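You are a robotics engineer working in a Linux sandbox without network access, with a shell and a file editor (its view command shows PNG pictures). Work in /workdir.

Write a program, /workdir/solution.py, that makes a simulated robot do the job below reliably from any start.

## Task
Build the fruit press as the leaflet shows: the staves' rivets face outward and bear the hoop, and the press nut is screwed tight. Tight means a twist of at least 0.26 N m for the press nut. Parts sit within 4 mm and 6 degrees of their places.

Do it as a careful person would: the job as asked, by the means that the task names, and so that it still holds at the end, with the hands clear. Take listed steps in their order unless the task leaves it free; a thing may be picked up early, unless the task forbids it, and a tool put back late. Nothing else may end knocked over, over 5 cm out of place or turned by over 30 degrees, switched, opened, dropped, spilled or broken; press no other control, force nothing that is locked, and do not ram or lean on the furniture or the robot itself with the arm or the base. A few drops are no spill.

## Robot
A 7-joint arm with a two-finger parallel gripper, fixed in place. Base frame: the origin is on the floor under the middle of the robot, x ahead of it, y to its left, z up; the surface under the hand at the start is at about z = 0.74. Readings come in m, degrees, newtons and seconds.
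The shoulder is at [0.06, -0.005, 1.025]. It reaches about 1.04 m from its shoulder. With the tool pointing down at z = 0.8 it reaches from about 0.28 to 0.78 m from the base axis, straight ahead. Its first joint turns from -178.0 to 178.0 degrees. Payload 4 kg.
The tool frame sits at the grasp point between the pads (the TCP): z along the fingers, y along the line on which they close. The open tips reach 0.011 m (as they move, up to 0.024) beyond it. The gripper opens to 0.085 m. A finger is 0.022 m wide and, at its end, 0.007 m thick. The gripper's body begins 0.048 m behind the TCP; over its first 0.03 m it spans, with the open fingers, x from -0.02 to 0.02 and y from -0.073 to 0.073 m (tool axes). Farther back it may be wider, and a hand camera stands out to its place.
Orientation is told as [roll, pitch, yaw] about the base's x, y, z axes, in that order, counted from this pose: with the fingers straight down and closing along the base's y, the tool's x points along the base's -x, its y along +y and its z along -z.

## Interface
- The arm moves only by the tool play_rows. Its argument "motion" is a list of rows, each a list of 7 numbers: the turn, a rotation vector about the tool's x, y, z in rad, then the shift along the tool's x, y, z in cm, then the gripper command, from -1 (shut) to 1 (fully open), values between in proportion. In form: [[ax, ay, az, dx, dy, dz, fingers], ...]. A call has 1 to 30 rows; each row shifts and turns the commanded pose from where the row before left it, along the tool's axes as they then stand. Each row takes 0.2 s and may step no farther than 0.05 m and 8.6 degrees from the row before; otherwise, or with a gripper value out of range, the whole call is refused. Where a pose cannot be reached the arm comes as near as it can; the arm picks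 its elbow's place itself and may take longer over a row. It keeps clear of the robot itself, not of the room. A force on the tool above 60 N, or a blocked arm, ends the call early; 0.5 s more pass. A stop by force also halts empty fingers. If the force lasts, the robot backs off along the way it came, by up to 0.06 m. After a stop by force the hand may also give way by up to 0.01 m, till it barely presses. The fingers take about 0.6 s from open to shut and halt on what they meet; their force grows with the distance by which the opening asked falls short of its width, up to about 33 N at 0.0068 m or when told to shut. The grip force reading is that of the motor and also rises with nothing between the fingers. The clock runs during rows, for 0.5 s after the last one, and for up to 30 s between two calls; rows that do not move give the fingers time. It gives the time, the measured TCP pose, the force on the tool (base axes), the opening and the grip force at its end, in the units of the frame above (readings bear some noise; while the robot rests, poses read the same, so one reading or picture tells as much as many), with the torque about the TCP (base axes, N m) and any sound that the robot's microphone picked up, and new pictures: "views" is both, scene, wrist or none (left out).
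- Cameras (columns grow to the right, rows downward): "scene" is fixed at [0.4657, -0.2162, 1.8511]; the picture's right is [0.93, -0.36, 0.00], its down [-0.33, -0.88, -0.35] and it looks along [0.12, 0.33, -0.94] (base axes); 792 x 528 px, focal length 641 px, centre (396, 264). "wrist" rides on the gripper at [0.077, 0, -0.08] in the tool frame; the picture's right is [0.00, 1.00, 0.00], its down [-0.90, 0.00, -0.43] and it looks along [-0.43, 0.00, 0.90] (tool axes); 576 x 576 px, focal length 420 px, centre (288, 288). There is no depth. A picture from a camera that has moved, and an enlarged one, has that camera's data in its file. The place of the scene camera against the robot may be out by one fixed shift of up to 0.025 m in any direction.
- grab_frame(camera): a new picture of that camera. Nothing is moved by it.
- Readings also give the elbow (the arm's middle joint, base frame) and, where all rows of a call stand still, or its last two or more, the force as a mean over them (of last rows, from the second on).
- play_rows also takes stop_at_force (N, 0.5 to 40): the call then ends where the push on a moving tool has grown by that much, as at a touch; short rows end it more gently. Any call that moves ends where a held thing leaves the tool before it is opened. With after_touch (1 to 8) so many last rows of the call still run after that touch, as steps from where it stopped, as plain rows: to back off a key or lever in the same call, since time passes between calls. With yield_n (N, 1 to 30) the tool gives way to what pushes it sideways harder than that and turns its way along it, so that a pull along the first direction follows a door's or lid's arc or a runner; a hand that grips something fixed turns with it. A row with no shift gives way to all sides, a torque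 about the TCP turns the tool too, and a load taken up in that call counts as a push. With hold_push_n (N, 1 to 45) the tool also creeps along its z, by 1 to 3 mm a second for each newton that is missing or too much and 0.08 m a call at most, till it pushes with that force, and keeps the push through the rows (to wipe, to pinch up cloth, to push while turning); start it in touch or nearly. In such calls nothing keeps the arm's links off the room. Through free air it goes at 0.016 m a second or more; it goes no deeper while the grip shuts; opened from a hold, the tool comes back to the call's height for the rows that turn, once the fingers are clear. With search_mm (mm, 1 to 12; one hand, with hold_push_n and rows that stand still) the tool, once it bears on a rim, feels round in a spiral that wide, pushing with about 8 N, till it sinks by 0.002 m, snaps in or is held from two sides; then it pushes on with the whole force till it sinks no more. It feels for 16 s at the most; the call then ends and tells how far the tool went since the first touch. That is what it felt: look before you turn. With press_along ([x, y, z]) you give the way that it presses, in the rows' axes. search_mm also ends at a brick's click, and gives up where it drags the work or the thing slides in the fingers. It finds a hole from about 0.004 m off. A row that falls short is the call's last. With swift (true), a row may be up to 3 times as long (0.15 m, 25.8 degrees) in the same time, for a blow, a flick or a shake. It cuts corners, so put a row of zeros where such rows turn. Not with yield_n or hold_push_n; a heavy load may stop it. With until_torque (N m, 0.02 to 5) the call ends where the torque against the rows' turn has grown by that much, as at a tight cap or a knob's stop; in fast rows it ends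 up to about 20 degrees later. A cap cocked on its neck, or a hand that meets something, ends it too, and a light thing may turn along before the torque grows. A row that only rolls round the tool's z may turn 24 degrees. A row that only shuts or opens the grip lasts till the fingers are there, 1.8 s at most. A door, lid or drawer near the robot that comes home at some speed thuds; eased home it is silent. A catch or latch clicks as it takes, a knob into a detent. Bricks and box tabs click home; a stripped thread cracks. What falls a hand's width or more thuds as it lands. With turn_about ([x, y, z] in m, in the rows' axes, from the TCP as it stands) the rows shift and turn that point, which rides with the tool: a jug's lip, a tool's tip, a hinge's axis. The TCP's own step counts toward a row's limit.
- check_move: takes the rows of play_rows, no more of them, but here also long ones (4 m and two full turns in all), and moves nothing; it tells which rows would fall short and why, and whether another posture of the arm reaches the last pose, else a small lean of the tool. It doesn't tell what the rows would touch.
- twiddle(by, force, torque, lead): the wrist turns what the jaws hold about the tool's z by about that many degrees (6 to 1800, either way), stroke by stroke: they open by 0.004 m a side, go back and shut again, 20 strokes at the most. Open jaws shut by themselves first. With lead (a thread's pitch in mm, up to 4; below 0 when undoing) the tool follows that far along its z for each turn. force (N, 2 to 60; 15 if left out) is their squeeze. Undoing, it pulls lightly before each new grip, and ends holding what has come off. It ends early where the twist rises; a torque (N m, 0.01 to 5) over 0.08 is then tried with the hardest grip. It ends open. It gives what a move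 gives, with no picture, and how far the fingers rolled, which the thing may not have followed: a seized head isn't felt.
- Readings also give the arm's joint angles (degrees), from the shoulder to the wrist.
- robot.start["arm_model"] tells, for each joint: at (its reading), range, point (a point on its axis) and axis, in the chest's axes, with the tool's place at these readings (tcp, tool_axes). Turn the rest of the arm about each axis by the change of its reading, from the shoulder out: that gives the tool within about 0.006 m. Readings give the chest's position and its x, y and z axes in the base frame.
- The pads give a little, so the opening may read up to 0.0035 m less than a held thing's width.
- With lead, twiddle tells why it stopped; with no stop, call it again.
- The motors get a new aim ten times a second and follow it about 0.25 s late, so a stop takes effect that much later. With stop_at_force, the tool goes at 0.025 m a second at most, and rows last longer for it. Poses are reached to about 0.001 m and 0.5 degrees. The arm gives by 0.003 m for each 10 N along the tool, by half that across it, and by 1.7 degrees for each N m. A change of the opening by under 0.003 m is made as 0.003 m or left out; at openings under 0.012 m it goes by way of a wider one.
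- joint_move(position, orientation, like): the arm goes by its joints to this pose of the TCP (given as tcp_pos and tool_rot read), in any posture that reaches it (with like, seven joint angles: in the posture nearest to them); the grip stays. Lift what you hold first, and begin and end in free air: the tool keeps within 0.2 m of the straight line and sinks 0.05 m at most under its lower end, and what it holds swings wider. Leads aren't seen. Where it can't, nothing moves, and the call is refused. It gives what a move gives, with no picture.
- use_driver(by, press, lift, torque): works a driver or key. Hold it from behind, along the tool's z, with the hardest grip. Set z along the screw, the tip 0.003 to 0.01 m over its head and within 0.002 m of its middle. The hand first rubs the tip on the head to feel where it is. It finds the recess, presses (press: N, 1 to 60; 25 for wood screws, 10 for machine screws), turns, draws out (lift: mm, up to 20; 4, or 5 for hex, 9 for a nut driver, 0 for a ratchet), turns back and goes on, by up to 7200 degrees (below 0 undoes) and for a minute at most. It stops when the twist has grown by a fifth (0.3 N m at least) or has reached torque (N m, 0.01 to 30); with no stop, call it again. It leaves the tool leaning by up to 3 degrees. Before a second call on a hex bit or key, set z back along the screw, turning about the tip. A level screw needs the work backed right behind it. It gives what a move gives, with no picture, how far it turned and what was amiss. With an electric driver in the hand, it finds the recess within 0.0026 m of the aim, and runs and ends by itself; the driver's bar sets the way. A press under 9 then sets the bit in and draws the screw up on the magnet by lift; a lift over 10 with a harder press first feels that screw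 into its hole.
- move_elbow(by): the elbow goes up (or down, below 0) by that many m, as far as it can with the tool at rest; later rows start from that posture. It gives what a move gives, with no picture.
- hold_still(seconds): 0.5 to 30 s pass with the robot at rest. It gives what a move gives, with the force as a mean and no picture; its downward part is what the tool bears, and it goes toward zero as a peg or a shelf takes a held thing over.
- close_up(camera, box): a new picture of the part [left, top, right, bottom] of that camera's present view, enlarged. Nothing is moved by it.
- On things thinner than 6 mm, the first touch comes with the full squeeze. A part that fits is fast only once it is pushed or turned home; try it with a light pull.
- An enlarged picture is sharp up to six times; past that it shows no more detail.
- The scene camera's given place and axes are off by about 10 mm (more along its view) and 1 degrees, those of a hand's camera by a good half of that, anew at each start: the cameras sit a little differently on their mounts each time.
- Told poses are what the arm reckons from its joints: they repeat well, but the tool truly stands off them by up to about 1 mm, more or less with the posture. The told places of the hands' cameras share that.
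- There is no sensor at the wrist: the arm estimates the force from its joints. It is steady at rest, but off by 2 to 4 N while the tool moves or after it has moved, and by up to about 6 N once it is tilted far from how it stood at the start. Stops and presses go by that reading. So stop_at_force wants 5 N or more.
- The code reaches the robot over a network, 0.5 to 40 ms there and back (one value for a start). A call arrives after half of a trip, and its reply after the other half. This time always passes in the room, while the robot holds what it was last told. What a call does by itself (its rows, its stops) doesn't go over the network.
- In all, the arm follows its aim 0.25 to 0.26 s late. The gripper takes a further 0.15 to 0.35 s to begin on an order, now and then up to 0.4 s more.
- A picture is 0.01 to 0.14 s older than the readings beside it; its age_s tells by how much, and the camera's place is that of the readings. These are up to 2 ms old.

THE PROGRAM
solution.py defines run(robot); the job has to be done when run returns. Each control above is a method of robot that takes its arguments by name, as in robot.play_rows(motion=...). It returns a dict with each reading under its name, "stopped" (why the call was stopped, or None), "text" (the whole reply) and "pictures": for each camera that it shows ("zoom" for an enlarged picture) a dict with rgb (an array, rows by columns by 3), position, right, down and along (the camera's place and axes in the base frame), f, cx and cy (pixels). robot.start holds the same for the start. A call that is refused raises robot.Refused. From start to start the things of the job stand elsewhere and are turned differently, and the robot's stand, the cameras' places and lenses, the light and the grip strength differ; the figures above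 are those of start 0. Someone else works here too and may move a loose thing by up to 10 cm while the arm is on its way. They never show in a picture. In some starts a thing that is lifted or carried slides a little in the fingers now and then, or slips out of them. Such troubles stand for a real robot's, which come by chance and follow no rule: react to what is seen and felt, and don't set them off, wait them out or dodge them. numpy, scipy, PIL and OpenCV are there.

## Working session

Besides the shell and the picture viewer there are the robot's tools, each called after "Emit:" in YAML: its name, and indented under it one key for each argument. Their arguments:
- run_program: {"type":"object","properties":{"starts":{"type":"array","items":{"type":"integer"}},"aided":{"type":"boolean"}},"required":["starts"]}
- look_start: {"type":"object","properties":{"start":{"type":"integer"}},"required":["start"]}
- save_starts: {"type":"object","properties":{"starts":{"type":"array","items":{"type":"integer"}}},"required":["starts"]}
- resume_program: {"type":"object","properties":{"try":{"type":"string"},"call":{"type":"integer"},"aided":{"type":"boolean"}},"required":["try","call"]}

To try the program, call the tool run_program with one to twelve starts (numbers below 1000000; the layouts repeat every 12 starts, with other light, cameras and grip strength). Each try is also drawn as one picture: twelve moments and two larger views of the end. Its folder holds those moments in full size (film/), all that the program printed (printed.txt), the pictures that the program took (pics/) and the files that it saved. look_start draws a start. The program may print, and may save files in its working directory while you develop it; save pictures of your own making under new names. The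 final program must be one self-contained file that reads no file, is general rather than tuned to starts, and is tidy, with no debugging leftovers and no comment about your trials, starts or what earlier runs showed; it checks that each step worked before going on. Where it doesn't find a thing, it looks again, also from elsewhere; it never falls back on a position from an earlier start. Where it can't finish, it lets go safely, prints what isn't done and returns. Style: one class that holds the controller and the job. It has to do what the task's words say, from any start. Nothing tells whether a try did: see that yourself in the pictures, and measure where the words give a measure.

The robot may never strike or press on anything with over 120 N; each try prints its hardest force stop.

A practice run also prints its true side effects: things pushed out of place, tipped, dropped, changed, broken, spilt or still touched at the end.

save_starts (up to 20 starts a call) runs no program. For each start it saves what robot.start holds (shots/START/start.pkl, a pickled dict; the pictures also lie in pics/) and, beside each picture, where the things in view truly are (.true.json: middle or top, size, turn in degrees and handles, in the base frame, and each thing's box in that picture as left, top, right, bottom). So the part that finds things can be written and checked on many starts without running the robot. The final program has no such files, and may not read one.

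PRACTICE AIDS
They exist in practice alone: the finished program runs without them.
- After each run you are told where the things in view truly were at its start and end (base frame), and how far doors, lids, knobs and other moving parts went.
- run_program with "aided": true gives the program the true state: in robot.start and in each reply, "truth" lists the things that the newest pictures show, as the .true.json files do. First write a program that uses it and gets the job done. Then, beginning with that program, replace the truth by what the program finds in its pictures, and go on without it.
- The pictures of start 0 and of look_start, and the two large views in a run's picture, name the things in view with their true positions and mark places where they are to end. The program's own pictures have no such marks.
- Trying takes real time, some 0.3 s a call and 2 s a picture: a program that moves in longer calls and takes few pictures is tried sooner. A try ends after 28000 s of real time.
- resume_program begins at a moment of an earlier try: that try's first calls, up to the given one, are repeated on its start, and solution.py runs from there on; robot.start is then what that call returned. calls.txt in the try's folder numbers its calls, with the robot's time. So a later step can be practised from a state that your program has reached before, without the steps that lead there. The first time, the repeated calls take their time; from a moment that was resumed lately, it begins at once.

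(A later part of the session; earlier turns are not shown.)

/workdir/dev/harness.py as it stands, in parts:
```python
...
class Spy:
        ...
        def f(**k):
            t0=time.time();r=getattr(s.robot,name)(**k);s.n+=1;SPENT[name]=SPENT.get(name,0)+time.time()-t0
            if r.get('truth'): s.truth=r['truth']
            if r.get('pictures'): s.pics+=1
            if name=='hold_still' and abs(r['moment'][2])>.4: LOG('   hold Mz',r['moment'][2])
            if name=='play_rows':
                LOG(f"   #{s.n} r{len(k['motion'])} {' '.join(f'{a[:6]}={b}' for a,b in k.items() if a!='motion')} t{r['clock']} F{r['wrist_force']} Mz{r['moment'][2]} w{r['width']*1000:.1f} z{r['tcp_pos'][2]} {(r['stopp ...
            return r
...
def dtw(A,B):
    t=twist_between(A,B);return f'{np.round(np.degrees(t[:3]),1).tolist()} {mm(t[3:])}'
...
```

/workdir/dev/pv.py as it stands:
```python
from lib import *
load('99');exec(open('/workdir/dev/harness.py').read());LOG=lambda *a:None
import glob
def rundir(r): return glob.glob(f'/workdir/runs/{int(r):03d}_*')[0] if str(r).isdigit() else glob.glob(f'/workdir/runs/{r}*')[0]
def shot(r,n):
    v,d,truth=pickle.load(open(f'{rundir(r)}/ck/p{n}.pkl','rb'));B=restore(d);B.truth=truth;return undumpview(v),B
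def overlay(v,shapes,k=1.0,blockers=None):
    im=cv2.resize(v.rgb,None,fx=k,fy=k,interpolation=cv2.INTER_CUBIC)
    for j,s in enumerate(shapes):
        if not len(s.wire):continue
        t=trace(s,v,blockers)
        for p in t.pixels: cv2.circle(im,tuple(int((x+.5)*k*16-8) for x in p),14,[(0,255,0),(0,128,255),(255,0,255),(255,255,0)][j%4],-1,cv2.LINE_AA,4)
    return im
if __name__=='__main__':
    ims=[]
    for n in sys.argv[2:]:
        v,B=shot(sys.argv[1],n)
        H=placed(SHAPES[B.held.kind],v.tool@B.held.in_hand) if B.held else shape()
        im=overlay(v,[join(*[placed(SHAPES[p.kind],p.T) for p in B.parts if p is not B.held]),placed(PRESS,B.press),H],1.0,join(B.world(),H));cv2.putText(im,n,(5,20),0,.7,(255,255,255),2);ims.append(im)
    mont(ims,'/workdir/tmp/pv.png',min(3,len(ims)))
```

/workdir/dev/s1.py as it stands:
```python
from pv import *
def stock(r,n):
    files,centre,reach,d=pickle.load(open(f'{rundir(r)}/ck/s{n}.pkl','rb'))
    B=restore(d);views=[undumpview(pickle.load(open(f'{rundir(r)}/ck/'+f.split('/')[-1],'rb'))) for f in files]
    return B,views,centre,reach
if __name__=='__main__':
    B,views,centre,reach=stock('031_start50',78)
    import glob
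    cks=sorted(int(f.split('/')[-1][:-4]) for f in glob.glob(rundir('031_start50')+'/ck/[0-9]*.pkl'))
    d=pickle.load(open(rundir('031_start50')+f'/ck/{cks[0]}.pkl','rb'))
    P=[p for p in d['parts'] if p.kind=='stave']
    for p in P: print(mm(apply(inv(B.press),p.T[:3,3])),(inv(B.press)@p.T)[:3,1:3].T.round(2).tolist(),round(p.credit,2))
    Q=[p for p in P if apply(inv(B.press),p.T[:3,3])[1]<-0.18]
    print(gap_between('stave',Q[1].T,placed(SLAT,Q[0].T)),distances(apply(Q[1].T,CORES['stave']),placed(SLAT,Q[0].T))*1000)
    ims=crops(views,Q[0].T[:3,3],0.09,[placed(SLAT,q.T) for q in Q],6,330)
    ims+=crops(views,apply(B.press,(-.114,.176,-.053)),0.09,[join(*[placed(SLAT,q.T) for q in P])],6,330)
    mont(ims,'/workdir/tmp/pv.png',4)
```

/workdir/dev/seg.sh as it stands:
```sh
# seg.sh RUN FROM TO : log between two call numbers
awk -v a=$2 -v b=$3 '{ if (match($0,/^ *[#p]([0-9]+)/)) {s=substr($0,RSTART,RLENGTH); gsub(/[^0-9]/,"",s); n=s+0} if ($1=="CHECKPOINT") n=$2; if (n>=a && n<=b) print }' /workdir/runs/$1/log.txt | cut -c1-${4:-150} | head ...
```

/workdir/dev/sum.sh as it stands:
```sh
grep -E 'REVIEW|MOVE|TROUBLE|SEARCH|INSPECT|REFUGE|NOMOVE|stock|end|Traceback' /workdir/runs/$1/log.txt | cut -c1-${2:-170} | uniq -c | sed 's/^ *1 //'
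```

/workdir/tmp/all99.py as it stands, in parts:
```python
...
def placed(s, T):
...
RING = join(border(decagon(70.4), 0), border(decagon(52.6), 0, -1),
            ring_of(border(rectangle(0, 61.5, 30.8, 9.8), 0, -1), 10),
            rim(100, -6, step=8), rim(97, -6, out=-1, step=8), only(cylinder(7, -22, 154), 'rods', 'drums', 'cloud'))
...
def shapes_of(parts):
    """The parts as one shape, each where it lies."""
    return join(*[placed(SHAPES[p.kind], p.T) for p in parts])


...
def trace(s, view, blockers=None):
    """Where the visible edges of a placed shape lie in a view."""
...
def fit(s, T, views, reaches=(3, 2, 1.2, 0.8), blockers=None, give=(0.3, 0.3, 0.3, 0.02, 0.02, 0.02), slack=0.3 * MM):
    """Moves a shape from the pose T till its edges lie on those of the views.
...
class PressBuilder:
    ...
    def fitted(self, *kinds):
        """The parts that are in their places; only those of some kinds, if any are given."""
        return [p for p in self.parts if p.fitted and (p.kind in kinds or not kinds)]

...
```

Emit:
run_program:
  starts: [61,62,63,64,68,69]

```text
start 61: the program ran to its end; ended at 2130 s after 1496 calls; force stops 0; side effects: none; picture: runs/032_start61/film.png
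truly, at the start (base frame, m): press stave middle [0.423, 0.339, 0.757], turned -120.0 degrees; press stave middle [0.541, 0.492, 0.757], turned 42.0 degrees; press stave middle [0.491, 0.392, 0.757], turned -143.0 degrees; press stave middle [0.337, 0.311, 0.757], turned 169.0 degrees; press stave middle [0.66, 0.408, 0.748], turned 46.0 degrees; press stave middle [0.324, 0.585, 0.795], turned 13.0 degrees; press stave middle [0.465, 0.58, 0.757], turned -153.0 degrees; press stave middle [0.397, 0.633, 0.752], turned 131.0 degrees; press stave middle [0.481, 0.46, 0.774], turned -86.0 degrees; press stave middle [0.401, 0.251, 0.757], turned 142.0 degrees; pressing block middle [0.203, 0.482, 0.764], turned 165.0 degrees; pressing block middle [0.285, 0.322, 0.769], turned -130.0 degrees; drain tube middle [0.245, 0.389, 0.793], turned -60.0 degrees; press hoop middle [0.837, 0.139, 0.76], turned 117.0 degrees; pressing plate middle [0.684, -0.047, 0.767], turned -9.0 degrees; thrust disc middle [0.759, -0.148, 0.757], turned 151.0 degrees
truly, at the end (base frame, m): press stave middle [0.549, 0.18, 0.842], turned -45.0 degrees; press stave middle [0.658, 0.237, 0.842], turned 99.0 degrees; press stave middle [0.584, 0.162, 0.842], turned -9.0 degrees; press stave middle [0.537, 0.256, 0.842], turned -117.0 degrees; press stave middle [0.565, 0.284, 0.842], turned -153.0 degrees; press stave middle [0.623, 0.169, 0.842], turned 27.0 degrees; press stave middle [0.652, 0.197, 0.842], turned 63.0 degrees; press stave middle [0.64, 0.272, 0.842], turned 135.0 degrees; press stave middle [0.53, 0.217, 0.842], turned -81.0 degrees; pressing block middle [0.572, 0.204, 0.902], turned 135.0 degrees; pressing block middle [0.617, 0.249, 0.902], turned -46.0 degrees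; drain tube middle [0.595, 0.226, 0.829], turned -161.0 degrees; press hoop middle [0.594, 0.227, 0.88], turned 135.0 degrees; pressing plate middle [0.594, 0.227, 0.888], turned -44.0 degrees; thrust disc middle [0.595, 0.227, 0.926], turned -60.0 degrees; brass washer middle [0.594, 0.226, 0.933], turned -93.0 degrees
Setback: the stave is not where it was
Setback: the press nut is not where it was
The press is built and its nut is tight.

start 62: the program ran to its end; ended at 2682 s after 1858 calls; force stops 0; side effects: none; picture: runs/032_start62/film.png
truly, at the start (base frame, m): press stave middle [0.429, 0.363, 0.755], turned 92.0 degrees; press stave middle [0.462, 0.482, 0.795], turned -25.0 degrees; press stave middle [0.48, 0.427, 0.757], turned 89.0 degrees; press stave middle [0.774, 0.19, 0.761], turned -134.0 degrees; press stave middle [0.392, 0.452, 0.755], turned 178.0 degrees; press stave middle [0.756, 0.154, 0.754], turned -45.0 degrees; press stave middle [0.74, 0.397, 0.752], turned 147.0 degrees; press stave middle [0.458, 0.323, 0.757], turned -97.0 degrees; press stave middle [0.549, 0.186, 0.757], turned -172.0 degrees; press stave middle [0.801, 0.321, 0.746], turned 88.0 degrees; pressing block middle [0.471, 0.259, 0.769], turned -167.0 degrees; pressing block middle [0.378, 0.053, 0.751], turned -135.0 degrees; drain tube middle [0.633, 0.435, 0.793], turned 64.0 degrees; press hoop middle [0.651, -0.228, 0.76], turned -77.0 degrees; pressing plate middle [0.455, -0.205, 0.767], turned -146.0 degrees; thrust disc middle [0.479, -0.472, 0.746], turned -100.0 degrees
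truly, at the end (base frame, m): press stave middle [0.6, -0.023, 0.842], turned 17.0 degrees; press stave middle [0.603, 0.1, 0.842], turned 160.0 degrees; press stave middle [0.564, 0.1, 0.842], turned -164.0 degrees; press stave middle [0.632, 0.0, 0.842], turned 52.0 degrees; press stave middle [0.517, 0.041, 0.842], turned -92.0 degrees; press stave middle [0.646, 0.037, 0.842], turned 88.0 degrees; press stave middle [0.635, 0.075, 0.842], turned 124.0 degrees; press stave middle [0.53, 0.079, 0.842], turned -128.0 degrees; press stave middle [0.528, 0.002, 0.842], turned -56.0 degrees; press stave middle [0.56, -0.022, 0.842], turned -19.0 degrees; pressing block middle [0.614, 0.04, 0.902], turned -89.0 degrees; pressing block middle [0.55, 0.039, 0.902], turned 91.0 degrees; press hoop middle [0.58, 0.04, 0.88], turned -90.0 degrees; pressing plate middle [0.581, 0.039, 0.888], turned 91.0 degrees; thrust disc middle [0.582, 0.039, 0.926], turned -92.0 degrees; brass washer middle [0.581, 0.039, 0.933], turned 136.0 degrees
Setback: the stave is not where it was
Setback: the stave has slipped out of the fingers
Setback: the plate has slipped out of the fingers
Not done: stave not in place

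start 63: the program ran to its end; ended at 1749 s after 1190 calls; force stops 0; side effects: none; picture: runs/032_start63/film.png
truly, at the start (base frame, m): press stave middle [0.323, 0.366, 0.757], turned -156.0 degrees; press stave middle [0.198, 0.66, 0.795], turned -126.0 degrees; press stave middle [0.319, 0.448, 0.757], turned -121.0 degrees; press stave middle [0.51, 0.521, 0.757], turned -126.0 degrees; press stave middle [0.123, 0.52, 0.754], turned -4.0 degrees; press stave middle [0.199, 0.426, 0.757], turned -151.0 degrees; press stave middle [0.44, 0.44, 0.757], turned -136.0 degrees; press stave middle [0.565, 0.526, 0.795], turned 128.0 degrees; press stave middle [0.256, 0.688, 0.795], turned -140.0 degrees; press stave middle [0.273, 0.609, 0.756], turned 67.0 degrees; pressing block middle [0.407, 0.68, 0.758], turned -26.0 degrees; pressing block middle [0.279, 0.322, 0.769], turned 127.0 degrees; drain tube middle [0.422, 0.583, 0.793], turned 166.0 degrees; press hoop middle [0.745, 0.186, 0.76], turned -45.0 degrees; pressing plate middle [0.601, 0.106, 0.767], turned -45.0 degrees; thrust disc middle [0.858, 0.049, 0.757], turned 174.0 degrees
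truly, at the end (base frame, m): press stave middle [0.466, 0.327, 0.842], turned -118.0 degrees; press stave middle [0.553, 0.239, 0.842], turned 28.0 degrees; press stave middle [0.478, 0.251, 0.842], turned -46.0 degrees; press stave middle [0.581, 0.267, 0.842], turned 63.0 degrees; press stave middle [0.494, 0.355, 0.842], turned -153.0 degrees; press stave middle [0.513, 0.233, 0.842], turned -9.0 degrees; press stave middle [0.46, 0.287, 0.842], turned -81.0 degrees; press stave middle [0.533, 0.361, 0.842], turned 171.0 degrees; press stave middle [0.588, 0.307, 0.842], turned 99.0 degrees; press stave middle [0.569, 0.343, 0.842], turned 135.0 degrees; pressing block middle [0.5, 0.274, 0.902], turned -46.0 degrees; pressing block middle [0.545, 0.319, 0.902], turned 135.0 degrees; drain tube middle [0.523, 0.297, 0.829], turned 1.0 degrees; press hoop middle [0.524, 0.297, 0.88], turned -45.0 degrees; pressing plate middle [0.523, 0.296, 0.888], turned -45.0 degrees; thrust disc middle [0.523, 0.297, 0.926], turned 169.0 degrees
Setback: the fingers did not close on the block as they should
The press is built and its nut is tight.

start 64: the program ran to its end; ended at 2246 s after 1526 calls; force stops 0; side effects: none; picture: runs/032_start64/film.png
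truly, at the start (base frame, m): press stave middle [0.616, 0.302, 0.757], turned 1.0 degrees; press stave middle [0.581, 0.12, 0.773], turned 106.0 degrees; press stave middle [0.509, 0.099, 0.762], turned 173.0 degrees; press stave middle [0.509, 0.226, 0.757], turned -112.0 degrees; press stave middle [0.71, 0.391, 0.795], turned 10.0 degrees; press stave middle [0.417, 0.331, 0.752], turned -46.0 degrees; press stave middle [0.428, 0.128, 0.752], turned -101.0 degrees; press stave middle [0.658, 0.345, 0.784], turned -98.0 degrees; press stave middle [0.395, 0.183, 0.795], turned -130.0 degrees; press stave middle [0.438, 0.238, 0.757], turned 167.0 degrees; pressing block middle [0.72, 0.343, 0.769], turned -2.0 degrees; pressing block middle [0.393, -0.106, 0.758], turned -85.0 degrees; drain tube middle [0.604, 0.403, 0.782], turned 159.0 degrees; press hoop middle [0.707, -0.276, 0.76], turned -89.0 degrees; pressing plate middle [0.5, -0.25, 0.767], turned -90.0 degrees; thrust disc middle [0.508, -0.571, 0.746], turned 146.0 degrees
truly, at the end (base frame, m): press stave middle [0.633, -0.021, 0.842], turned 126.0 degrees; press stave middle [0.6, 0.002, 0.842], turned 162.0 degrees; press stave middle [0.56, 0.002, 0.842], turned -162.0 degrees; press stave middle [0.645, -0.06, 0.842], turned 90.0 degrees; press stave middle [0.528, -0.022, 0.842], turned -126.0 degrees; press stave middle [0.56, -0.121, 0.842], turned -18.0 degrees; press stave middle [0.632, -0.098, 0.842], turned 54.0 degrees; press stave middle [0.516, -0.06, 0.842], turned -90.0 degrees; press stave middle [0.6, -0.122, 0.842], turned 18.0 degrees; press stave middle [0.528, -0.098, 0.842], turned -54.0 degrees; pressing block middle [0.549, -0.058, 0.902], turned -94.0 degrees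; pressing block middle [0.613, -0.062, 0.902], turned -94.0 degrees; press hoop middle [0.581, -0.059, 0.88], turned -90.0 degrees; pressing plate middle [0.581, -0.06, 0.888], turned -93.0 degrees; thrust disc middle [0.581, -0.06, 0.926], turned -60.0 degrees; brass washer middle [0.581, -0.06, 0.933], turned -170.0 degrees
Setback: the stave has slipped out of the fingers
Setback: the fingers did not close on the stave as they should
Setback: the thrust disc has slipped out of the fingers
The press is built and its nut is tight.

start 68: the program ran to its end; ended at 1844 s after 1273 calls; force stops 0; side effects: none; picture: runs/032_start68/film.png
truly, at the start (base frame, m): press stave middle [0.486, 0.576, 0.746], turned 92.0 degrees; press stave middle [0.347, 0.656, 0.795], turned 7.0 degrees; press stave middle [0.197, 0.564, 0.795], turned 75.0 degrees; press stave middle [0.219, 0.3, 0.755], turned -166.0 degrees; press stave middle [0.473, 0.471, 0.757], turned -125.0 degrees; press stave middle [0.133, 0.496, 0.795], turned 101.0 degrees; press stave middle [0.177, 0.514, 0.795], turned -109.0 degrees; press stave middle [0.145, 0.352, 0.795], turned -51.0 degrees; press stave middle [0.534, 0.485, 0.753], turned -147.0 degrees; press stave middle [0.433, 0.613, 0.748], turned 85.0 degrees; pressing block middle [0.254, 0.241, 0.767], turned -79.0 degrees; pressing block middle [0.415, 0.079, 0.765], turned 175.0 degrees; drain tube middle [0.284, 0.633, 0.782], turned 164.0 degrees; press hoop middle [0.745, 0.115, 0.76], turned -45.0 degrees; pressing plate middle [0.601, 0.035, 0.767], turned -45.0 degrees; thrust disc middle [0.826, -0.192, 0.746], turned 51.0 degrees
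truly, at the end (base frame, m): press stave middle [0.587, 0.236, 0.842], turned 99.0 degrees; press stave middle [0.569, 0.272, 0.842], turned 135.0 degrees; press stave middle [0.552, 0.169, 0.842], turned 27.0 degrees; press stave middle [0.581, 0.197, 0.842], turned 63.0 degrees; press stave middle [0.477, 0.181, 0.842], turned -45.0 degrees; press stave middle [0.459, 0.217, 0.842], turned -81.0 degrees; press stave middle [0.494, 0.284, 0.842], turned -153.0 degrees; press stave middle [0.513, 0.162, 0.842], turned -9.0 degrees; press stave middle [0.533, 0.29, 0.842], turned 171.0 degrees; press stave middle [0.465, 0.256, 0.842], turned -117.0 degrees; pressing block middle [0.501, 0.204, 0.902], turned 134.0 degrees; pressing block middle [0.547, 0.249, 0.902], turned -46.0 degrees; drain tube middle [0.523, 0.227, 0.829], turned 120.0 degrees; press hoop middle [0.523, 0.227, 0.88], turned -45.0 degrees; pressing plate middle [0.524, 0.226, 0.888], turned -46.0 degrees; thrust disc middle [0.523, 0.227, 0.926], turned 131.0 degrees
Setback: the block is not where it was
Setback: the thrust disc has slipped out of the fingers
The press is built and its nut is tight.

start 69: the program ran to its end; ended at 2205 s after 1504 calls; force stops 0; side effects: none; picture: runs/032_start69/film.png
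truly, at the start (base frame, m): press stave middle [0.299, 0.459, 0.758], turned -156.0 degrees; press stave middle [0.3, 0.588, 0.757], turned -134.0 degrees; press stave middle [0.177, 0.563, 0.766], turned 112.0 degrees; press stave middle [0.409, 0.406, 0.774], turned -99.0 degrees; press stave middle [0.304, 0.292, 0.757], turned 43.0 degrees; press stave middle [0.229, 0.382, 0.755], turned 134.0 degrees; press stave middle [0.593, 0.434, 0.758], turned -158.0 degrees; press stave middle [0.201, 0.399, 0.752], turned -48.0 degrees; press stave middle [0.318, 0.711, 0.754], turned 64.0 degrees; press stave middle [0.3, 0.47, 0.769], turned 127.0 degrees; pressing block middle [0.16, 0.573, 0.758], turned 58.0 degrees; pressing block middle [0.533, 0.535, 0.766], turned -122.0 degrees; drain tube middle [0.186, 0.532, 0.793], turned -137.0 degrees; press hoop middle [0.745, 0.186, 0.76], turned -45.0 degrees; pressing plate middle [0.601, 0.106, 0.767], turned -45.0 degrees; thrust disc middle [0.614, -0.048, 0.753], turned -36.0 degrees
truly, at the end (base frame, m): press stave middle [0.459, 0.286, 0.842], turned -81.0 degrees; press stave middle [0.58, 0.267, 0.842], turned 62.0 degrees; press stave middle [0.494, 0.355, 0.842], turned -153.0 degrees; press stave middle [0.553, 0.24, 0.842], turned 27.0 degrees; press stave middle [0.569, 0.343, 0.842], turned 134.0 degrees; press stave middle [0.513, 0.233, 0.842], turned -9.0 degrees; press stave middle [0.478, 0.251, 0.842], turned -45.0 degrees; press stave middle [0.465, 0.326, 0.842], turned -117.0 degrees; press stave middle [0.533, 0.361, 0.842], turned 171.0 degrees; press stave middle [0.587, 0.307, 0.842], turned 99.0 degrees; pressing block middle [0.501, 0.273, 0.902], turned 136.0 degrees;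 pressing block middle [0.544, 0.319, 0.902], turned 137.0 degrees; drain tube middle [0.523, 0.296, 0.829], turned -137.0 degrees; press hoop middle [0.522, 0.298, 0.88], turned -45.0 degrees; pressing plate middle [0.523, 0.296, 0.888], turned -43.0 degrees; thrust disc middle [0.522, 0.297, 0.926], turned 136.0 degrees
Setback: the stave is not where it was
Setback: the stave is not where it was
The press is built and its nut is tight.
```

```bash
cd /workdir; sh dev/sum.sh 032_start62 600 | grep -vE 'INSPECT' | tail -42 | cut -c1-700 | awk '{ if ($0 ~ /REVIEW/) print; else print substr($0,1,150)}'
```

```text
MOVE stave>rack firm c1.7 w30 g7 l0/0 sure False to [-329.0, 5.0, -3.0] from [-216.9, 94.8, -3.1]
MOVE stave>press firm c1.7 w9 g7 l15/15 sure True to [-36.1, 49.8, 33.0] from [-328.2, 6.3, -3.1]
TROUBLE 901 RuntimeError('the stave has slipped out of the fingers')
SEARCH stave 0 [-138.9, 48.8, 137.3]
  stock s919 6 views; new [('stave', 0.61, [-79, 49, -44], 0, 0)] lacking {}
MOVE stave>flat firm c2.1 w30 g7 l20/19 sure False to [160.0, -60.0, -46.1] from [-280.9, 220.6, -60.8]
MOVE stave>rack firm c2.6 w30 g7 l25/60 sure False to [-217.0, 95.0, -3.0] from [159.6, -59.9, -49.2]
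MOVE stave>rack firm c1.7 w30 g7 l0/0 sure False to [-273.0, 5.0, -3.0] from [-217.1, 94.7, -3.1]
MOVE stave>press firm c1.8 w9 g7 l15/15 sure True to [58.5, -19.0, 33.0] from [-273.3, 5.7, -3.0]
MOVE stave>flat rough c4.2 w38 g7 l20/20 sure True to [160.0, -40.0, -44.9] from [-139.2, 210.8, -59.1]
SEARCH stave 0 [160.0, -40.0, -47.9]
  stock s1071 6 views; new [('stave', 0.86, [156, -42, -53], 0, 0)] lacking {}
MOVE stave>flat firm c2.2 w30 g7 l1/0 sure False to [-120.0, -100.0, -50.5] from [155.7, -42.1, -53.3]
MOVE stave>rack firm c3.5 w30 g7 l30/60 sure True to [-217.0, 95.0, -3.0] from [-120.1, -100.0, -53.5]
MOVE stave>press firm c2.1 w9 g7 l15/15 sure True to [36.1, 49.8, 33.0] from [-216.7, 95.3, -3.1]
MOVE push [-3.5, 104.9, 0.0] l40 from [-78.8, 48.6, -44.0]
SEARCH stave 0 [-62.7, 115.1, -44.0]
  stock s1175 6 views; new [('stave', 0.79, [-80, 83, -49], 0, 0)] lacking {}
MOVE stave>flat rough c4.7 w38 g7 l20/20 sure False to [160.0, -40.0, -45.9] from [-80.3, 82.9, -49.2]
SEARCH stave 0 [160.0, -40.0, -48.9]
  stock s1209 6 views; new [('stave', 0.84, [155, -31, -49], 0, 0)] lacking {}
MOVE stave>flat firm c1.5 w30 g7 l5/4 sure False to [160.0, -60.0, -46.1] from [154.8, -30.7, -49.1]
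MOVE stave>rack firm c3.4 w30 g7 l26/60 sure False to [-217.0, 95.0, -3.0] from [159.7, -59.5, -49.2]
MOVE stave>rack firm c1.8 w30 g7 l0/0 sure False to [-273.0, 5.0, -3.0] from [-216.8, 95.4, -3.1]
MOVE stave>press firm c2.2 w9 g7 l30/30 sure True to [-36.1, 49.8, 33.0] from [-273.1, 6.0, -3.0]
REVIEW [('st', 0.64, 1, 5.7, 1.2, 2.1), ('st', 0.61, 1, 8.9, 1.1, 1.5), ('dr', 0.76, 1, 0.0, 2.5, 0.5), ('st', 0.68, 1, 5.0, 0.3, 3.7), ('st', 0.5, 1, 7.7, 1.1, 1.9), ('st', 0.54, 1, 8.9, 2.8, 1.6), ('st', 0.64, 1, 5.4, 2.1, 2.0), ('st', 0.61, 1, 4.0, 1.6, 2.1), ('st', 0.64, 1, 5.3, 1.1, 1.5), ('st', 0.61, 1, 8.3, 2.4, 1.1), ('st', 0.49, 1, 4.1, 1.0, 0.9)]
MOVE hoop>press firm c1.2 w12 g7 l15/15 sure True to [0.0, 0.0, 70.5] from [268.0, 71.3, -49.0]
MOVE plate>press firm c1.2 w32 g7 l30/30 sure True to [0.0, 0.0, 79.0] from [244.9, -125.0, -41.6]
TROUBLE 1408 RuntimeError('the plate has slipped out of the fingers')
SEARCH plate 0 [96.3, -40.6, 187.0]
  stock s1426 6 views; new [] lacking {'plate': 1}
SEARCH plate 1 [96.3, -40.6, 187.0]
  stock s1453 9 views; new [('plate', 0.82, [136, -60, -16], 1, 0)] lacking {}
MOVE plate>press firm c1.0 w32 g7 l3/30 sure True to [0.0, 0.0, 79.0] from [136.2, -59.8, -16.1]
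MOVE block>press firm c0.8 w54 g7 l1/0 sure True to [-0.9, 32.4, 93.0] from [-219.1, -109.0, -39.6]
MOVE block>flat firm c2.6 w54 g7 l59/30 sure True to [220.0, -40.0, -37.0] from [-13.6, -202.9, -57.7]
MOVE block>press firm c0.8 w54 g7 l15/15 sure True to [2.3, -31.5, 93.0] from [219.5, -39.7, -40.0]
MOVE thrust disc>press firm c1.4 w58 g7 l1/0 sure True to [-0.0, 0.0, 117.0] from [511.4, -101.1, -63.4]
MOVE washer>press firm c2.7 w36 g7 l14/15 sure True to [-0.0, -0.0, 129.5] from [377.8, -75.1, -48.5]
MOVE press nut>press firm c0.8 w32 g7 l15/15 sure True to [-0.0, 0.0, 152.7] from [482.7, 80.1, -54.4]
REVIEW [('bl', 0.83, 1, 0.0, 1.6, 1.4), ('bl', 0.85, 1, 0.0, 1.8, 0.6), ('st', 0.62, 1, 6.1, 0.4, 1.7), ('st', 0.68, 1, 8.9, 0.6, 1.3), ('dr', 0.7, 1, 0.0, 2.5, 0.5), ('th', 0.83, 1, 0.0, 2.0, 0.2), ('st', 0.7, 1, 6.5, 1.4, 3.5), ('pr', 0.63, 1, 0.0, 12.0, 1.3), ('st', 0.66, 0, 9.6, 3.4, 2.2), ('wa', 0.88, 1, 0.0, 2.0, 0.4), ('st', 0.64, 0, 8.9, 3.6, 1.1), ('st', 0.7, 1, 5.4, 1.7, 1.4), ('st', 0.64, 1, 4.0, 1.5, 2.3), ('st', 0.7, 1, 5.9, 0.5, 1.5), ('ho', 0.74, 1, 0.0, 0.3, 0.3), ('st', 0.63, 1, 8.3, 2.3, 2.0), ('st', 0.59, 1, 4.8, 2.0, 1.2), ('pl', 0.8, 1, 0.0, 1.4, 2.8)]
CHECKPOINT 1858 end clock 2682.0 real 2933 cpu 242 rss 576 {'play': 2095, 'hold': 251, 'grab': 185, 'clos': 3}
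```

View /workdir/runs/032_start62/film.png

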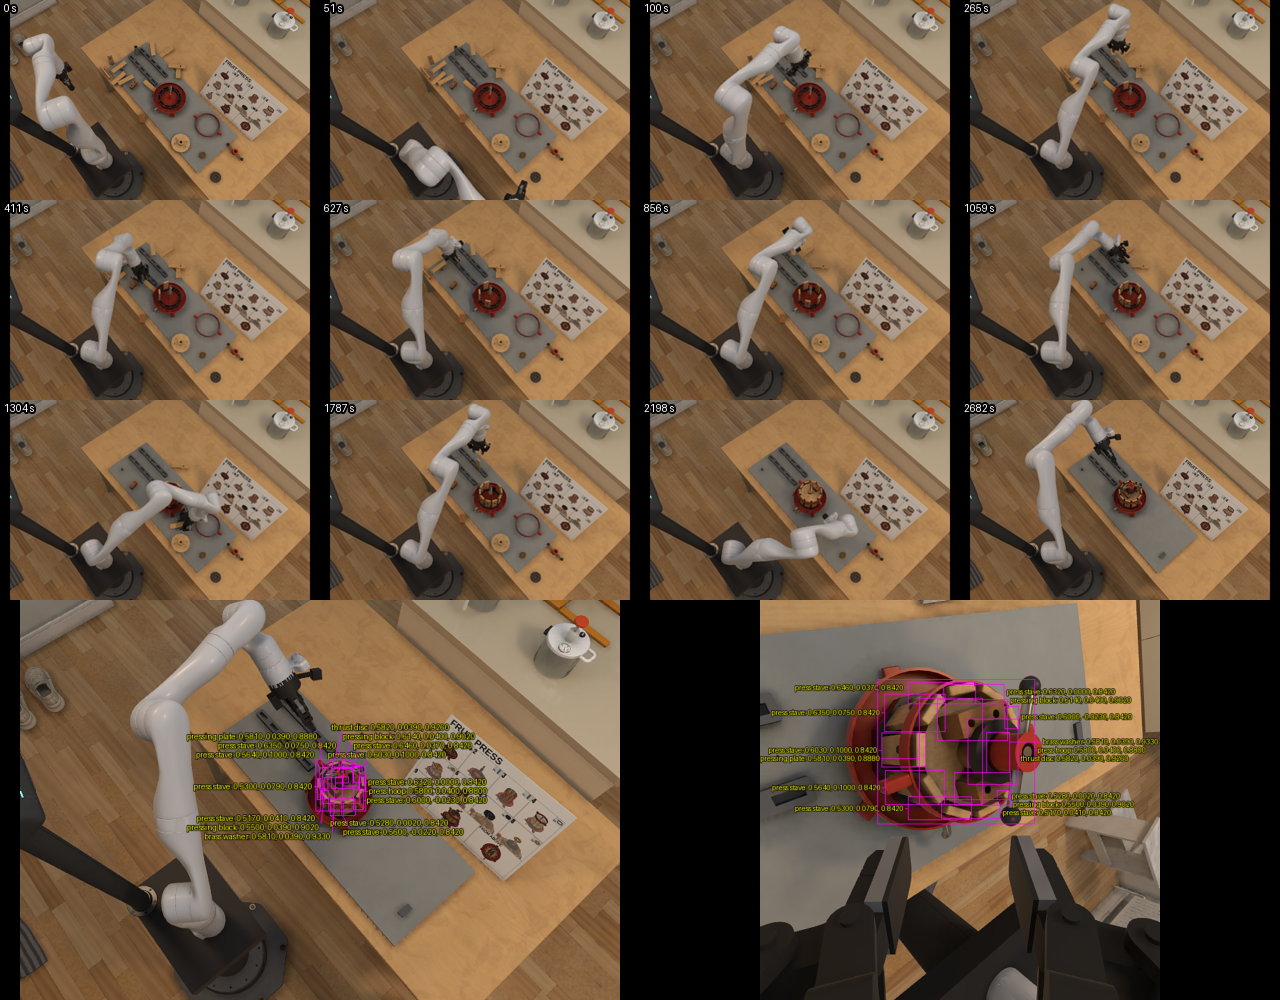

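```bash
cd /workdir && sed -n '/^def fit/,/^def /p' src/3*.py | head -60; cd dev; cat > s4.py <<'E'
from s1 import *
for r in sys.argv[1:]:
    for n in sorted(int(f.split('/s')[-1][:-4]) for f in glob.glob(rundir(r)+'/ck/s*.pkl')):
        B,views,centre,reach=stock(r,n)
        bl=shapes_of(B.parts)
        T,q=fit(RING,B.press,views,(3,2,1.2,0.8),bl,(1e-5,1e-5,0.01,0.002,0.002,1e-5))
        npts=sum(len(trace(placed(RING,B.press),v,bl).points) for v in views)
        print(r[4:],n,len(views),len(B.fitted()),npts,round(float(q),2),dtw(B.press,T))
E
python3 s4.py 032_start62 032_start64 032_start68 031_start52
```

```text
def fit(s, T, views, reaches=(3, 2, 1.2, 0.8), blockers=None, give=(0.3, 0.3, 0.3, 0.02, 0.02, 0.02), slack=0.3 * MM):
    """Moves a shape from the pose T till its edges lie on those of the views.

    reaches: how far (mm) each round looks for edges; give: how freely it turns about and shifts along x, y, z;
    slack: how far each camera's place may be out. Returns the pose and the share of the edges that were found."""
    start, found = T, 0.0
    s = only(s, 'wire', 'rods', 'balls', 'boxes', 'drums')
    for reach in reaches:
        here = placed(s, T)
        pulls = [p for p in (edge_pulls(here, view, reach * MM, blockers) for view in views) if len(p[0])]
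        if not pulls:
            return T, 0.0
        points, ways, misses, clear = (np.concatenate(column) for column in zip(*pulls))
        owner = np.repeat(np.arange(len(pulls)), [len(p[0]) for p in pulls])
        shifts = np.zeros((len(points), len(pulls), 3))
        shifts[np.arange(len(points)), owner] = ways
        J = np.c_[np.cross(points - T[:3, 3], ways), ways, shifts.reshape(len(points), -1)]
        back = np.r_[rotvec(start[:3, :3] @ T[:3, :3].T), start[:3, 3] - T[:3, 3], np.zeros(3 * len(pulls))]
        stiffness = np.r_[give, [slack] * 3 * len(pulls)] ** -2.0
        x = robust_solve(J, misses, clear ** 2, stiffness, back, 0.5 * reach * MM)
        T = nudged(T, x[:6])
        found = np.mean(np.minimum(clear / 0.5, 1) * np.exp(-0.5 * ((misses - J @ x) / (0.6 * MM)) ** 2))
    return T, found


def hand_mask(view):
start62 79 22 0 5144 0.85 [0.0, 0.0, 0.0] [0.0, 0.0, -0.0]
start62 801 6 8 417 0.88 [-0.0, 0.0, 0.0] [-0.0, -0.2, -0.0]
start62 919 6 8 1288 0.85 [-0.0, 0.0, -0.0] [0.0, -0.2, -0.0]
start62 1071 6 9 1064 0.8 [0.0, 0.0, 0.1] [-0.0, 0.4, -0.0]
start62 1175 6 10 1096 0.85 [0.0, 0.0, -0.1] [0.0, -0.0, -0.0]
start62 1209 6 10 1037 0.78 [0.0, 0.0, -1.3] [1.8, -1.2, -0.0]
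start62 1426 6 12 1316 0.79 [0.0, -0.0, -1.4] [1.9, -1.4, -0.0]
start62 1453 9 12 2289 0.75 [-0.0, 0.0, -1.5] [1.9, -1.4, -0.0]
start64 78 22 0 5037 0.89 [0.0, 0.0, -0.0] [-0.0, 0.1, -0.0]
start64 627 6 7 664 0.75 [0.0, 0.0, 0.1] [-0.1, 0.2, -0.0]
start64 711 6 8 1162 0.82 [-0.0, 0.0, 0.0] [0.3, -0.2, -0.0]
start64 940 6 10 671 0.6 [0.0, 0.0, -0.1] [0.3, 0.2, -0.0]
start64 968 6 10 665 0.57 [0.0, 0.0, -0.1] [0.5, -0.0, -0.0]
start64 996 6 10 409 0.56 [0.0, -0.0, -0.2] [0.1, -0.2, -0.0]
start64 1277 6 15 456 0.71 [-0.0, 0.0, 0.0] [-0.1, 0.0, -0.0]
start68 79 22 0 5256 0.74 [0.0, -0.0, 0.0] [-0.1, -0.0, -0.0]
start68 624 6 9 145 0.36 [-0.0, -0.0, -0.1] [-1.9, -0.1, -0.0]
start68 759 6 10 511 0.64 [-0.0, 0.0, -0.3] [-0.0, -0.3, -0.0]
start68 927 6 13 372 0.62 [0.0, -0.0, 0.3] [0.6, 0.4, -0.0]
start68 1008 6 15 0 0.0 [0.0, 0.0, 0.0] [0.0, 0.0, 0.0]
start52 77 22 0 4975 0.74 [-0.0, -0.0, -0.0] [-0.1, -0.0, -0.0]
start52 301 6 4 66 0.44 [0.0, 0.0, 0.1] [-0.5, -0.2, -0.0]
start52 485 6 6 525 0.55 [0.0, 0.0, 0.2] [0.2, 0.7, -0.0]
start52 580 6 7 1132 0.71 [-0.0, 0.0, 0.1] [0.1, -0.3, -0.0]
start52 628 6 7 640 0.7 [-0.0, -0.0, -0.3] [-0.4, -0.1, -0.0]
start52 806 6 9 385 0.41 [-0.0, 0.0, 0.1] [-0.4, -0.3, -0.0]
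start52 921 6 10 488 0.44 [-0.0, 0.0, -0.5] [-0.2, -0.4, -0.0]
start52 1111 6 12 905 0.63 [0.0, -0.0, 0.3] [0.1, 0.2, -0.0]
```

```bash
cd /workdir && grep -n 'PRESS\|RING\|self\.press' src/[4-7]*.py src/34* | cut -c1-175
```

```text
src/50_class.py:15:        self.press = None
src/50_class.py:72:        return join(placed(PRESS, self.press), self.surroundings, shapes_of(without(self.parts, [self.held, *but])))
src/50_class.py:94:        ends = [(T, clearance(solids, T, cloud, self.press)) for T in (first, last)]
src/50_class.py:110:                s, gap = s + step, clearance(solids, T, cloud, self.press)
src/50_class.py:121:        here, gap = posture(self.arm, T, LEAST_SPARE)[0], clearance(solids, T, cloud, self.press)
src/50_class.py:125:            gaps, there = [clearance(solids, P, cloud, self.press) for P in poses], posture(self.arm, poses[-1])[0]
src/50_class.py:143:        way = unit(self.press[:3, 3] + 0.3 * Z - self.aim[:3, 3])
src/50_class.py:163:        return in_reach and clearance(solids, T, cloud, self.press, margin + MM) >= margin
src/50_class.py:233:                if clearance(solids, T, cloud, self.press) > 0.03:
src/50_class.py:246:            self.press = shift(guess[0], guess[1], TABLE_GUESS - TABLE)
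src/50_class.py:247:            self.surroundings = unexplored(self.press)
src/50_class.py:248:            for _ in self.visit(self.choose_views(self.press[None, :3, 3], [self.press[:3, 3]], 0.48, 1, (15, 25))):
src/50_class.py:249:                ring, found = find_ring(self.snap(), self.press, 0.14)
src/50_class.py:256:        self.press = pose(ring[:3, 3]) @ turn(Z, heading(ring[:3, 0]))
src/50_class.py:257:        self.surroundings = unexplored(self.press)
src/50_class.py:258:        centre, solids, cloud = self.press[:3, 3], self.load(), self.world().cloud
src/50_class.py:269:            ring, found = find_ring(view, self.press, 0.028)
src/50_class.py:276:        T, mount = calibrate(RING, T, views, mount, (3, 2.5, 2, 1.5, 1.2, 1, 0.8))
src/50_class.py:281:        self.press, self.mount = calibrate(PRESS, T, views + wide, mount, (1.5, 1.2, 1, 0.8, 0.7))
src/50_class.py:283:        return all(fit(RING, self.press, [view], (0.8,), give=[1e-5] * 6)[1] > 0.7 for view in views)
src/50_class.py:287:        points = apply(self.press, [(x, y, BOARD) for x in steps(0.55, 0.05) for y in steps(0.25, 0.05) + 0.04
src/50_class.py:289:        aims = apply(self.press, [(x, y, BOARD) for x in steps(0.45, 0.15) for y in (-0.1, 0.04, 0.18)])
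src/50_class.py:292:        self.grey = board_tint(views, self.press)
src/50_class.py:297:        scene.grey = board_tint([scene], self.press)
src/50_class.py:298:        self.surroundings = backdrop(views + [scene], self.press)
src/50_class.py:299:        self.take_stock(views, apply(self.press, (0, 0.06, 0)), (0.62, 0.28), 0.38)
src/50_class.py:336:            if not part.fitted and (np.abs(self.press[:3, :2].T @ (part.T[:3, 3] - centre)) < reach).all():
src/50_class.py:344:        found = detect(views, self.press, self.world(), self.lacking(), centre, reach, hints, least_credit)
src/55_plan.py:16:        cloud = cloud[far < np.interp(cloud[:, 2] - self.press[2, 3], (-0.03, 0.1), (0.2, 0.5))]
src/55_plan.py:22:        return [placed(PRESS, self.press)] + [shapes_of([p]) for p in near]
src/55_plan.py:40:        base = self.press
src/55_plan.py:42:            base = pose((*plate.T[:2, 3], self.press[2, 3])) @ turn(Z, heading(plate.T[:3, 0]))
src/55_plan.py:63:            T = self.press @ shift(x * MM, y * MM, BOARD + 55 * MM)
src/55_plan.py:73:        spots = apply(self.press, [(x, y, 0) for x in steps(0.52, 0.02) for y in steps(0.2, 0.02) + 0.06])
src/55_plan.py:74:        spots[:, 2] = ground(self.press, spots)
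src/55_plan.py:81:            awkward += (spots[:, 2] < self.press[2, 3] + BOARD) * 0.3
src/55_plan.py:107:        depth = ((span[:, 2] - ground(self.press, span) - margin) / -T[2, 2]).min()
src/55_plan.py:137:        blockers = join(placed(only(RING, 'drums'), self.press),
src/55_plan.py:203:        height = ground(self.press, T[:3, 3]) + underside('stave', R)
src/55_plan.py:209:        heights = cloud[:, 2] - self.press[2, 3]
src/55_plan.py:215:            low, tall = trees[BOARD if ground(self.press, T[:3, 3]) > self.press[2, 3] + TABLE + MM else TABLE]
src/55_plan.py:225:        back = inv(self.press)
src/55_plan.py:277:            return part.setbacks // 2, not guided(part.kind, inv(self.press) @ part.T), -part.T[2, 3]
src/60_act.py:7:            local = inv(self.press) @ part.T
src/60_act.py:10:        seats = self.seats(part.kind) + seats_of(part.kind, self.press)
src/60_act.py:24:        return np.linalg.norm((part.T - self.press)[:2, 3]) < 0.07
src/60_act.py:151:        guides = join(placed(PRESS, self.press), shapes_of(self.fitted()))
src/60_act.py:281:        return pose((*self.press[:2, 3], max(T[2, 3], self.press[2, 3] + TIGHT_NUT))) @ turn(Z, heading(T[:3, 0]))
src/60_act.py:288:        push = {'hold_push_n': 8} if nut.T[2, 3] - self.press[2, 3] > TIGHT_NUT + 3 * PITCH else {}
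src/70_job.py:17:        place = np.r_[part.T[:2, 3], min(part.T[2, 3], ground(self.press, part.T[:3, 3]) + 0.04)]
src/70_job.py:22:        spots = np.array([p.T[:3, 3] for p in parts] + [self.press[:3, 3]])
src/70_job.py:36:            starts += [self.press @ turn(Z, angle) @ inv(self.press) @ part.T for angle in rad([4, -4, -8, -12])]
```

```bash
cd /workdir && sh dev/seg.sh 032_start62 1175 1195 150 40; sh dev/sum.sh 032_start64 170 | grep -A1 -B1 -E 'TROUBLE|SEARCH' | head -40
```

```text
CHECKPOINT 1175  clock 1646.1 real 1729 cpu 183 rss 576 {'play': 1103, 'hold': 154, 'grab': 126, 'clos': 3}
MOVE stave>flat rough c4.7 w38 g7 l20/20 sure False to [160.0, -40.0, -45.9] from [-80.3, 82.9, -49.2]
   #1176 r12  t1656.6 F[0.5, -2.9, -2.0] Mz0.08 w51.6 z0.8455  
  p1178 confirm stave credit 0.79 [-0.1, 0.5, 0.0] [0.0, 0.0, 0.0] [ 0. -5. -5.  0.]
   #1179 r3  t1659.6 F[1.4, -0.9, -1.9] Mz0.01 w51.6 z0.8087  
   #1180 r5 stop_a=8 t1661.1 F[0.2, -1.4, -1.9] Mz0.06 w51.6 z0.787  
   #1181 r4 stop_a=6 t1662.5 F[0.8, -2.8, -2.0] Mz0.08 w51.6 z0.7788  
   #1182 r1  t1664.2 F[-0.6, -3.2, -0.6] Mz0.06 w30.4 z0.779  
   #1183 r13 stop_a=20 t1667.3 F[-1.6, 11.6, -4.3] Mz-0.43 w30.4 z0.8021  
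   #1184 r12  t1670.2 F[-0.9, -2.5, -3.2] Mz0.1 w30.4 z0.9392  
   #1185 r19  t1674.7 F[1.4, -3.2, -0.6] Mz-0.18 w30.0 z0.8275  
   #1186 r2 stop_a=8 t1675.8 F[2.9, -2.6, 4.3] Mz-0.05 w30.0 z0.8132  
  bring 30.0 -> [-0.0, -0.4, 0.2] [1.2, 0.2, 30.8]
   #1187 r6 stop_a=8 t1677.5 F[2.9, -4.7, 3.6] Mz-0.17 w30.0 z0.7893  
  bring 6.0 -> [-0.1, 0.1, -0.4] [0.6, 0.6, 7.2]
   #1188 r10 stop_a=5 t1679.9 F[1.4, -2.3, -0.5] Mz0.0 w30.0 z0.7805 stopped in row 9: the force on the tool changed by as much as was aske 
  bring -7.0 -> [-0.1, 0.2, 0.3] [0.6, 0.8, -1.5]
   #1189 r1  t1681.0 F[1.1, -1.0, 0.1] Mz0.02 w38.7 z0.7803  
   #1190 r3  t1682.2 F[1.4, -3.1, -0.3] Mz-0.12 w38.7 z0.7994  
   #1191 r2  t1683.1 F[-0.1, -3.3, -1.0] Mz-0.13 w38.7 z0.8463  
CHECKPOINT 1191  clock 1683.1 real 1764 cpu 183 rss 576 {'play': 1138, 'hold': 155, 'grab': 126, 'clos': 3}
SEARCH stave 0 [160.0, -40.0, -48.9]
   #1192 r6  t1685.0 F[4.1, -4.4, -0.9] Mz0.25 w38.7 z0.9801  
   #1195 r6  t1687.8 F[3.2, -4.3, -0.4] Mz0.53 w38.7 z0.9477  
   hold Mz 0.53
MOVE stave>rack firm c3.4 w30 g7 l30/60 sure True to [-329.0, 95.0, -3.0] from [300.2, -59.7, -53.5]
TROUBLE 609 RuntimeError('the stave has slipped out of the fingers')
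SEARCH stave 0 [272.2, 17.1, 135.6]
  stock s627 6 views; new [('stave', 0.81, [292, 6, -54], 1, 0)] lacking {}
--
MOVE stave>flat firm c3.0 w30 g7 l15/0 sure True to [300.0, -60.0, -50.5] from [-159.4, -70.2, -49.6]
TROUBLE 693 RuntimeError('the fingers did not close on the stave as they should')
SEARCH stave 0 [-159.4, -70.3, -50.0]
  stock s711 6 views; new [('stave', 0.91, [-159, -66, -54], 1, 0)] lacking {}
--
MOVE push [28.4, 16.8, 0.0] l20 from [-362.0, 36.2, -49.3]
SEARCH stave 0 [-335.0, 47.8, -49.1]
  stock s940 6 views; new [('stave', 0.77, [-343, 44, -49], 0, 0)] lacking {}
MOVE push [19.5, 7.8, 0.0] l0 from [-343.5, 43.5, -49.2]
SEARCH stave 0 [-326.4, 48.1, -49.1]
  stock s968 6 views; new [('stave', 0.79, [-330, 48, -49], 0, 0)] lacking {}
MOVE push [14.4, 4.2, 0.0] l0 from [-330.4, 48.1, -49.2]
SEARCH stave 0 [-318.9, 49.5, -49.1]
  stock s996 6 views; new [('stave', 0.84, [-322, 50, -49], 0, 0)] lacking {}
--
MOVE thrust disc>press firm c1.5 w58 g7 l14/15 sure True to [0.0, 0.0, 117.0] from [511.0, -73.0, -63.3]
TROUBLE 1259 RuntimeError('the thrust disc has slipped out of the fingers')
SEARCH thrust disc 0 [331.7, 18.6, 84.5]
  stock s1277 6 views; new [('thrus', 0.82, [392, -6, -37], 1, 0)] lacking {}
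```

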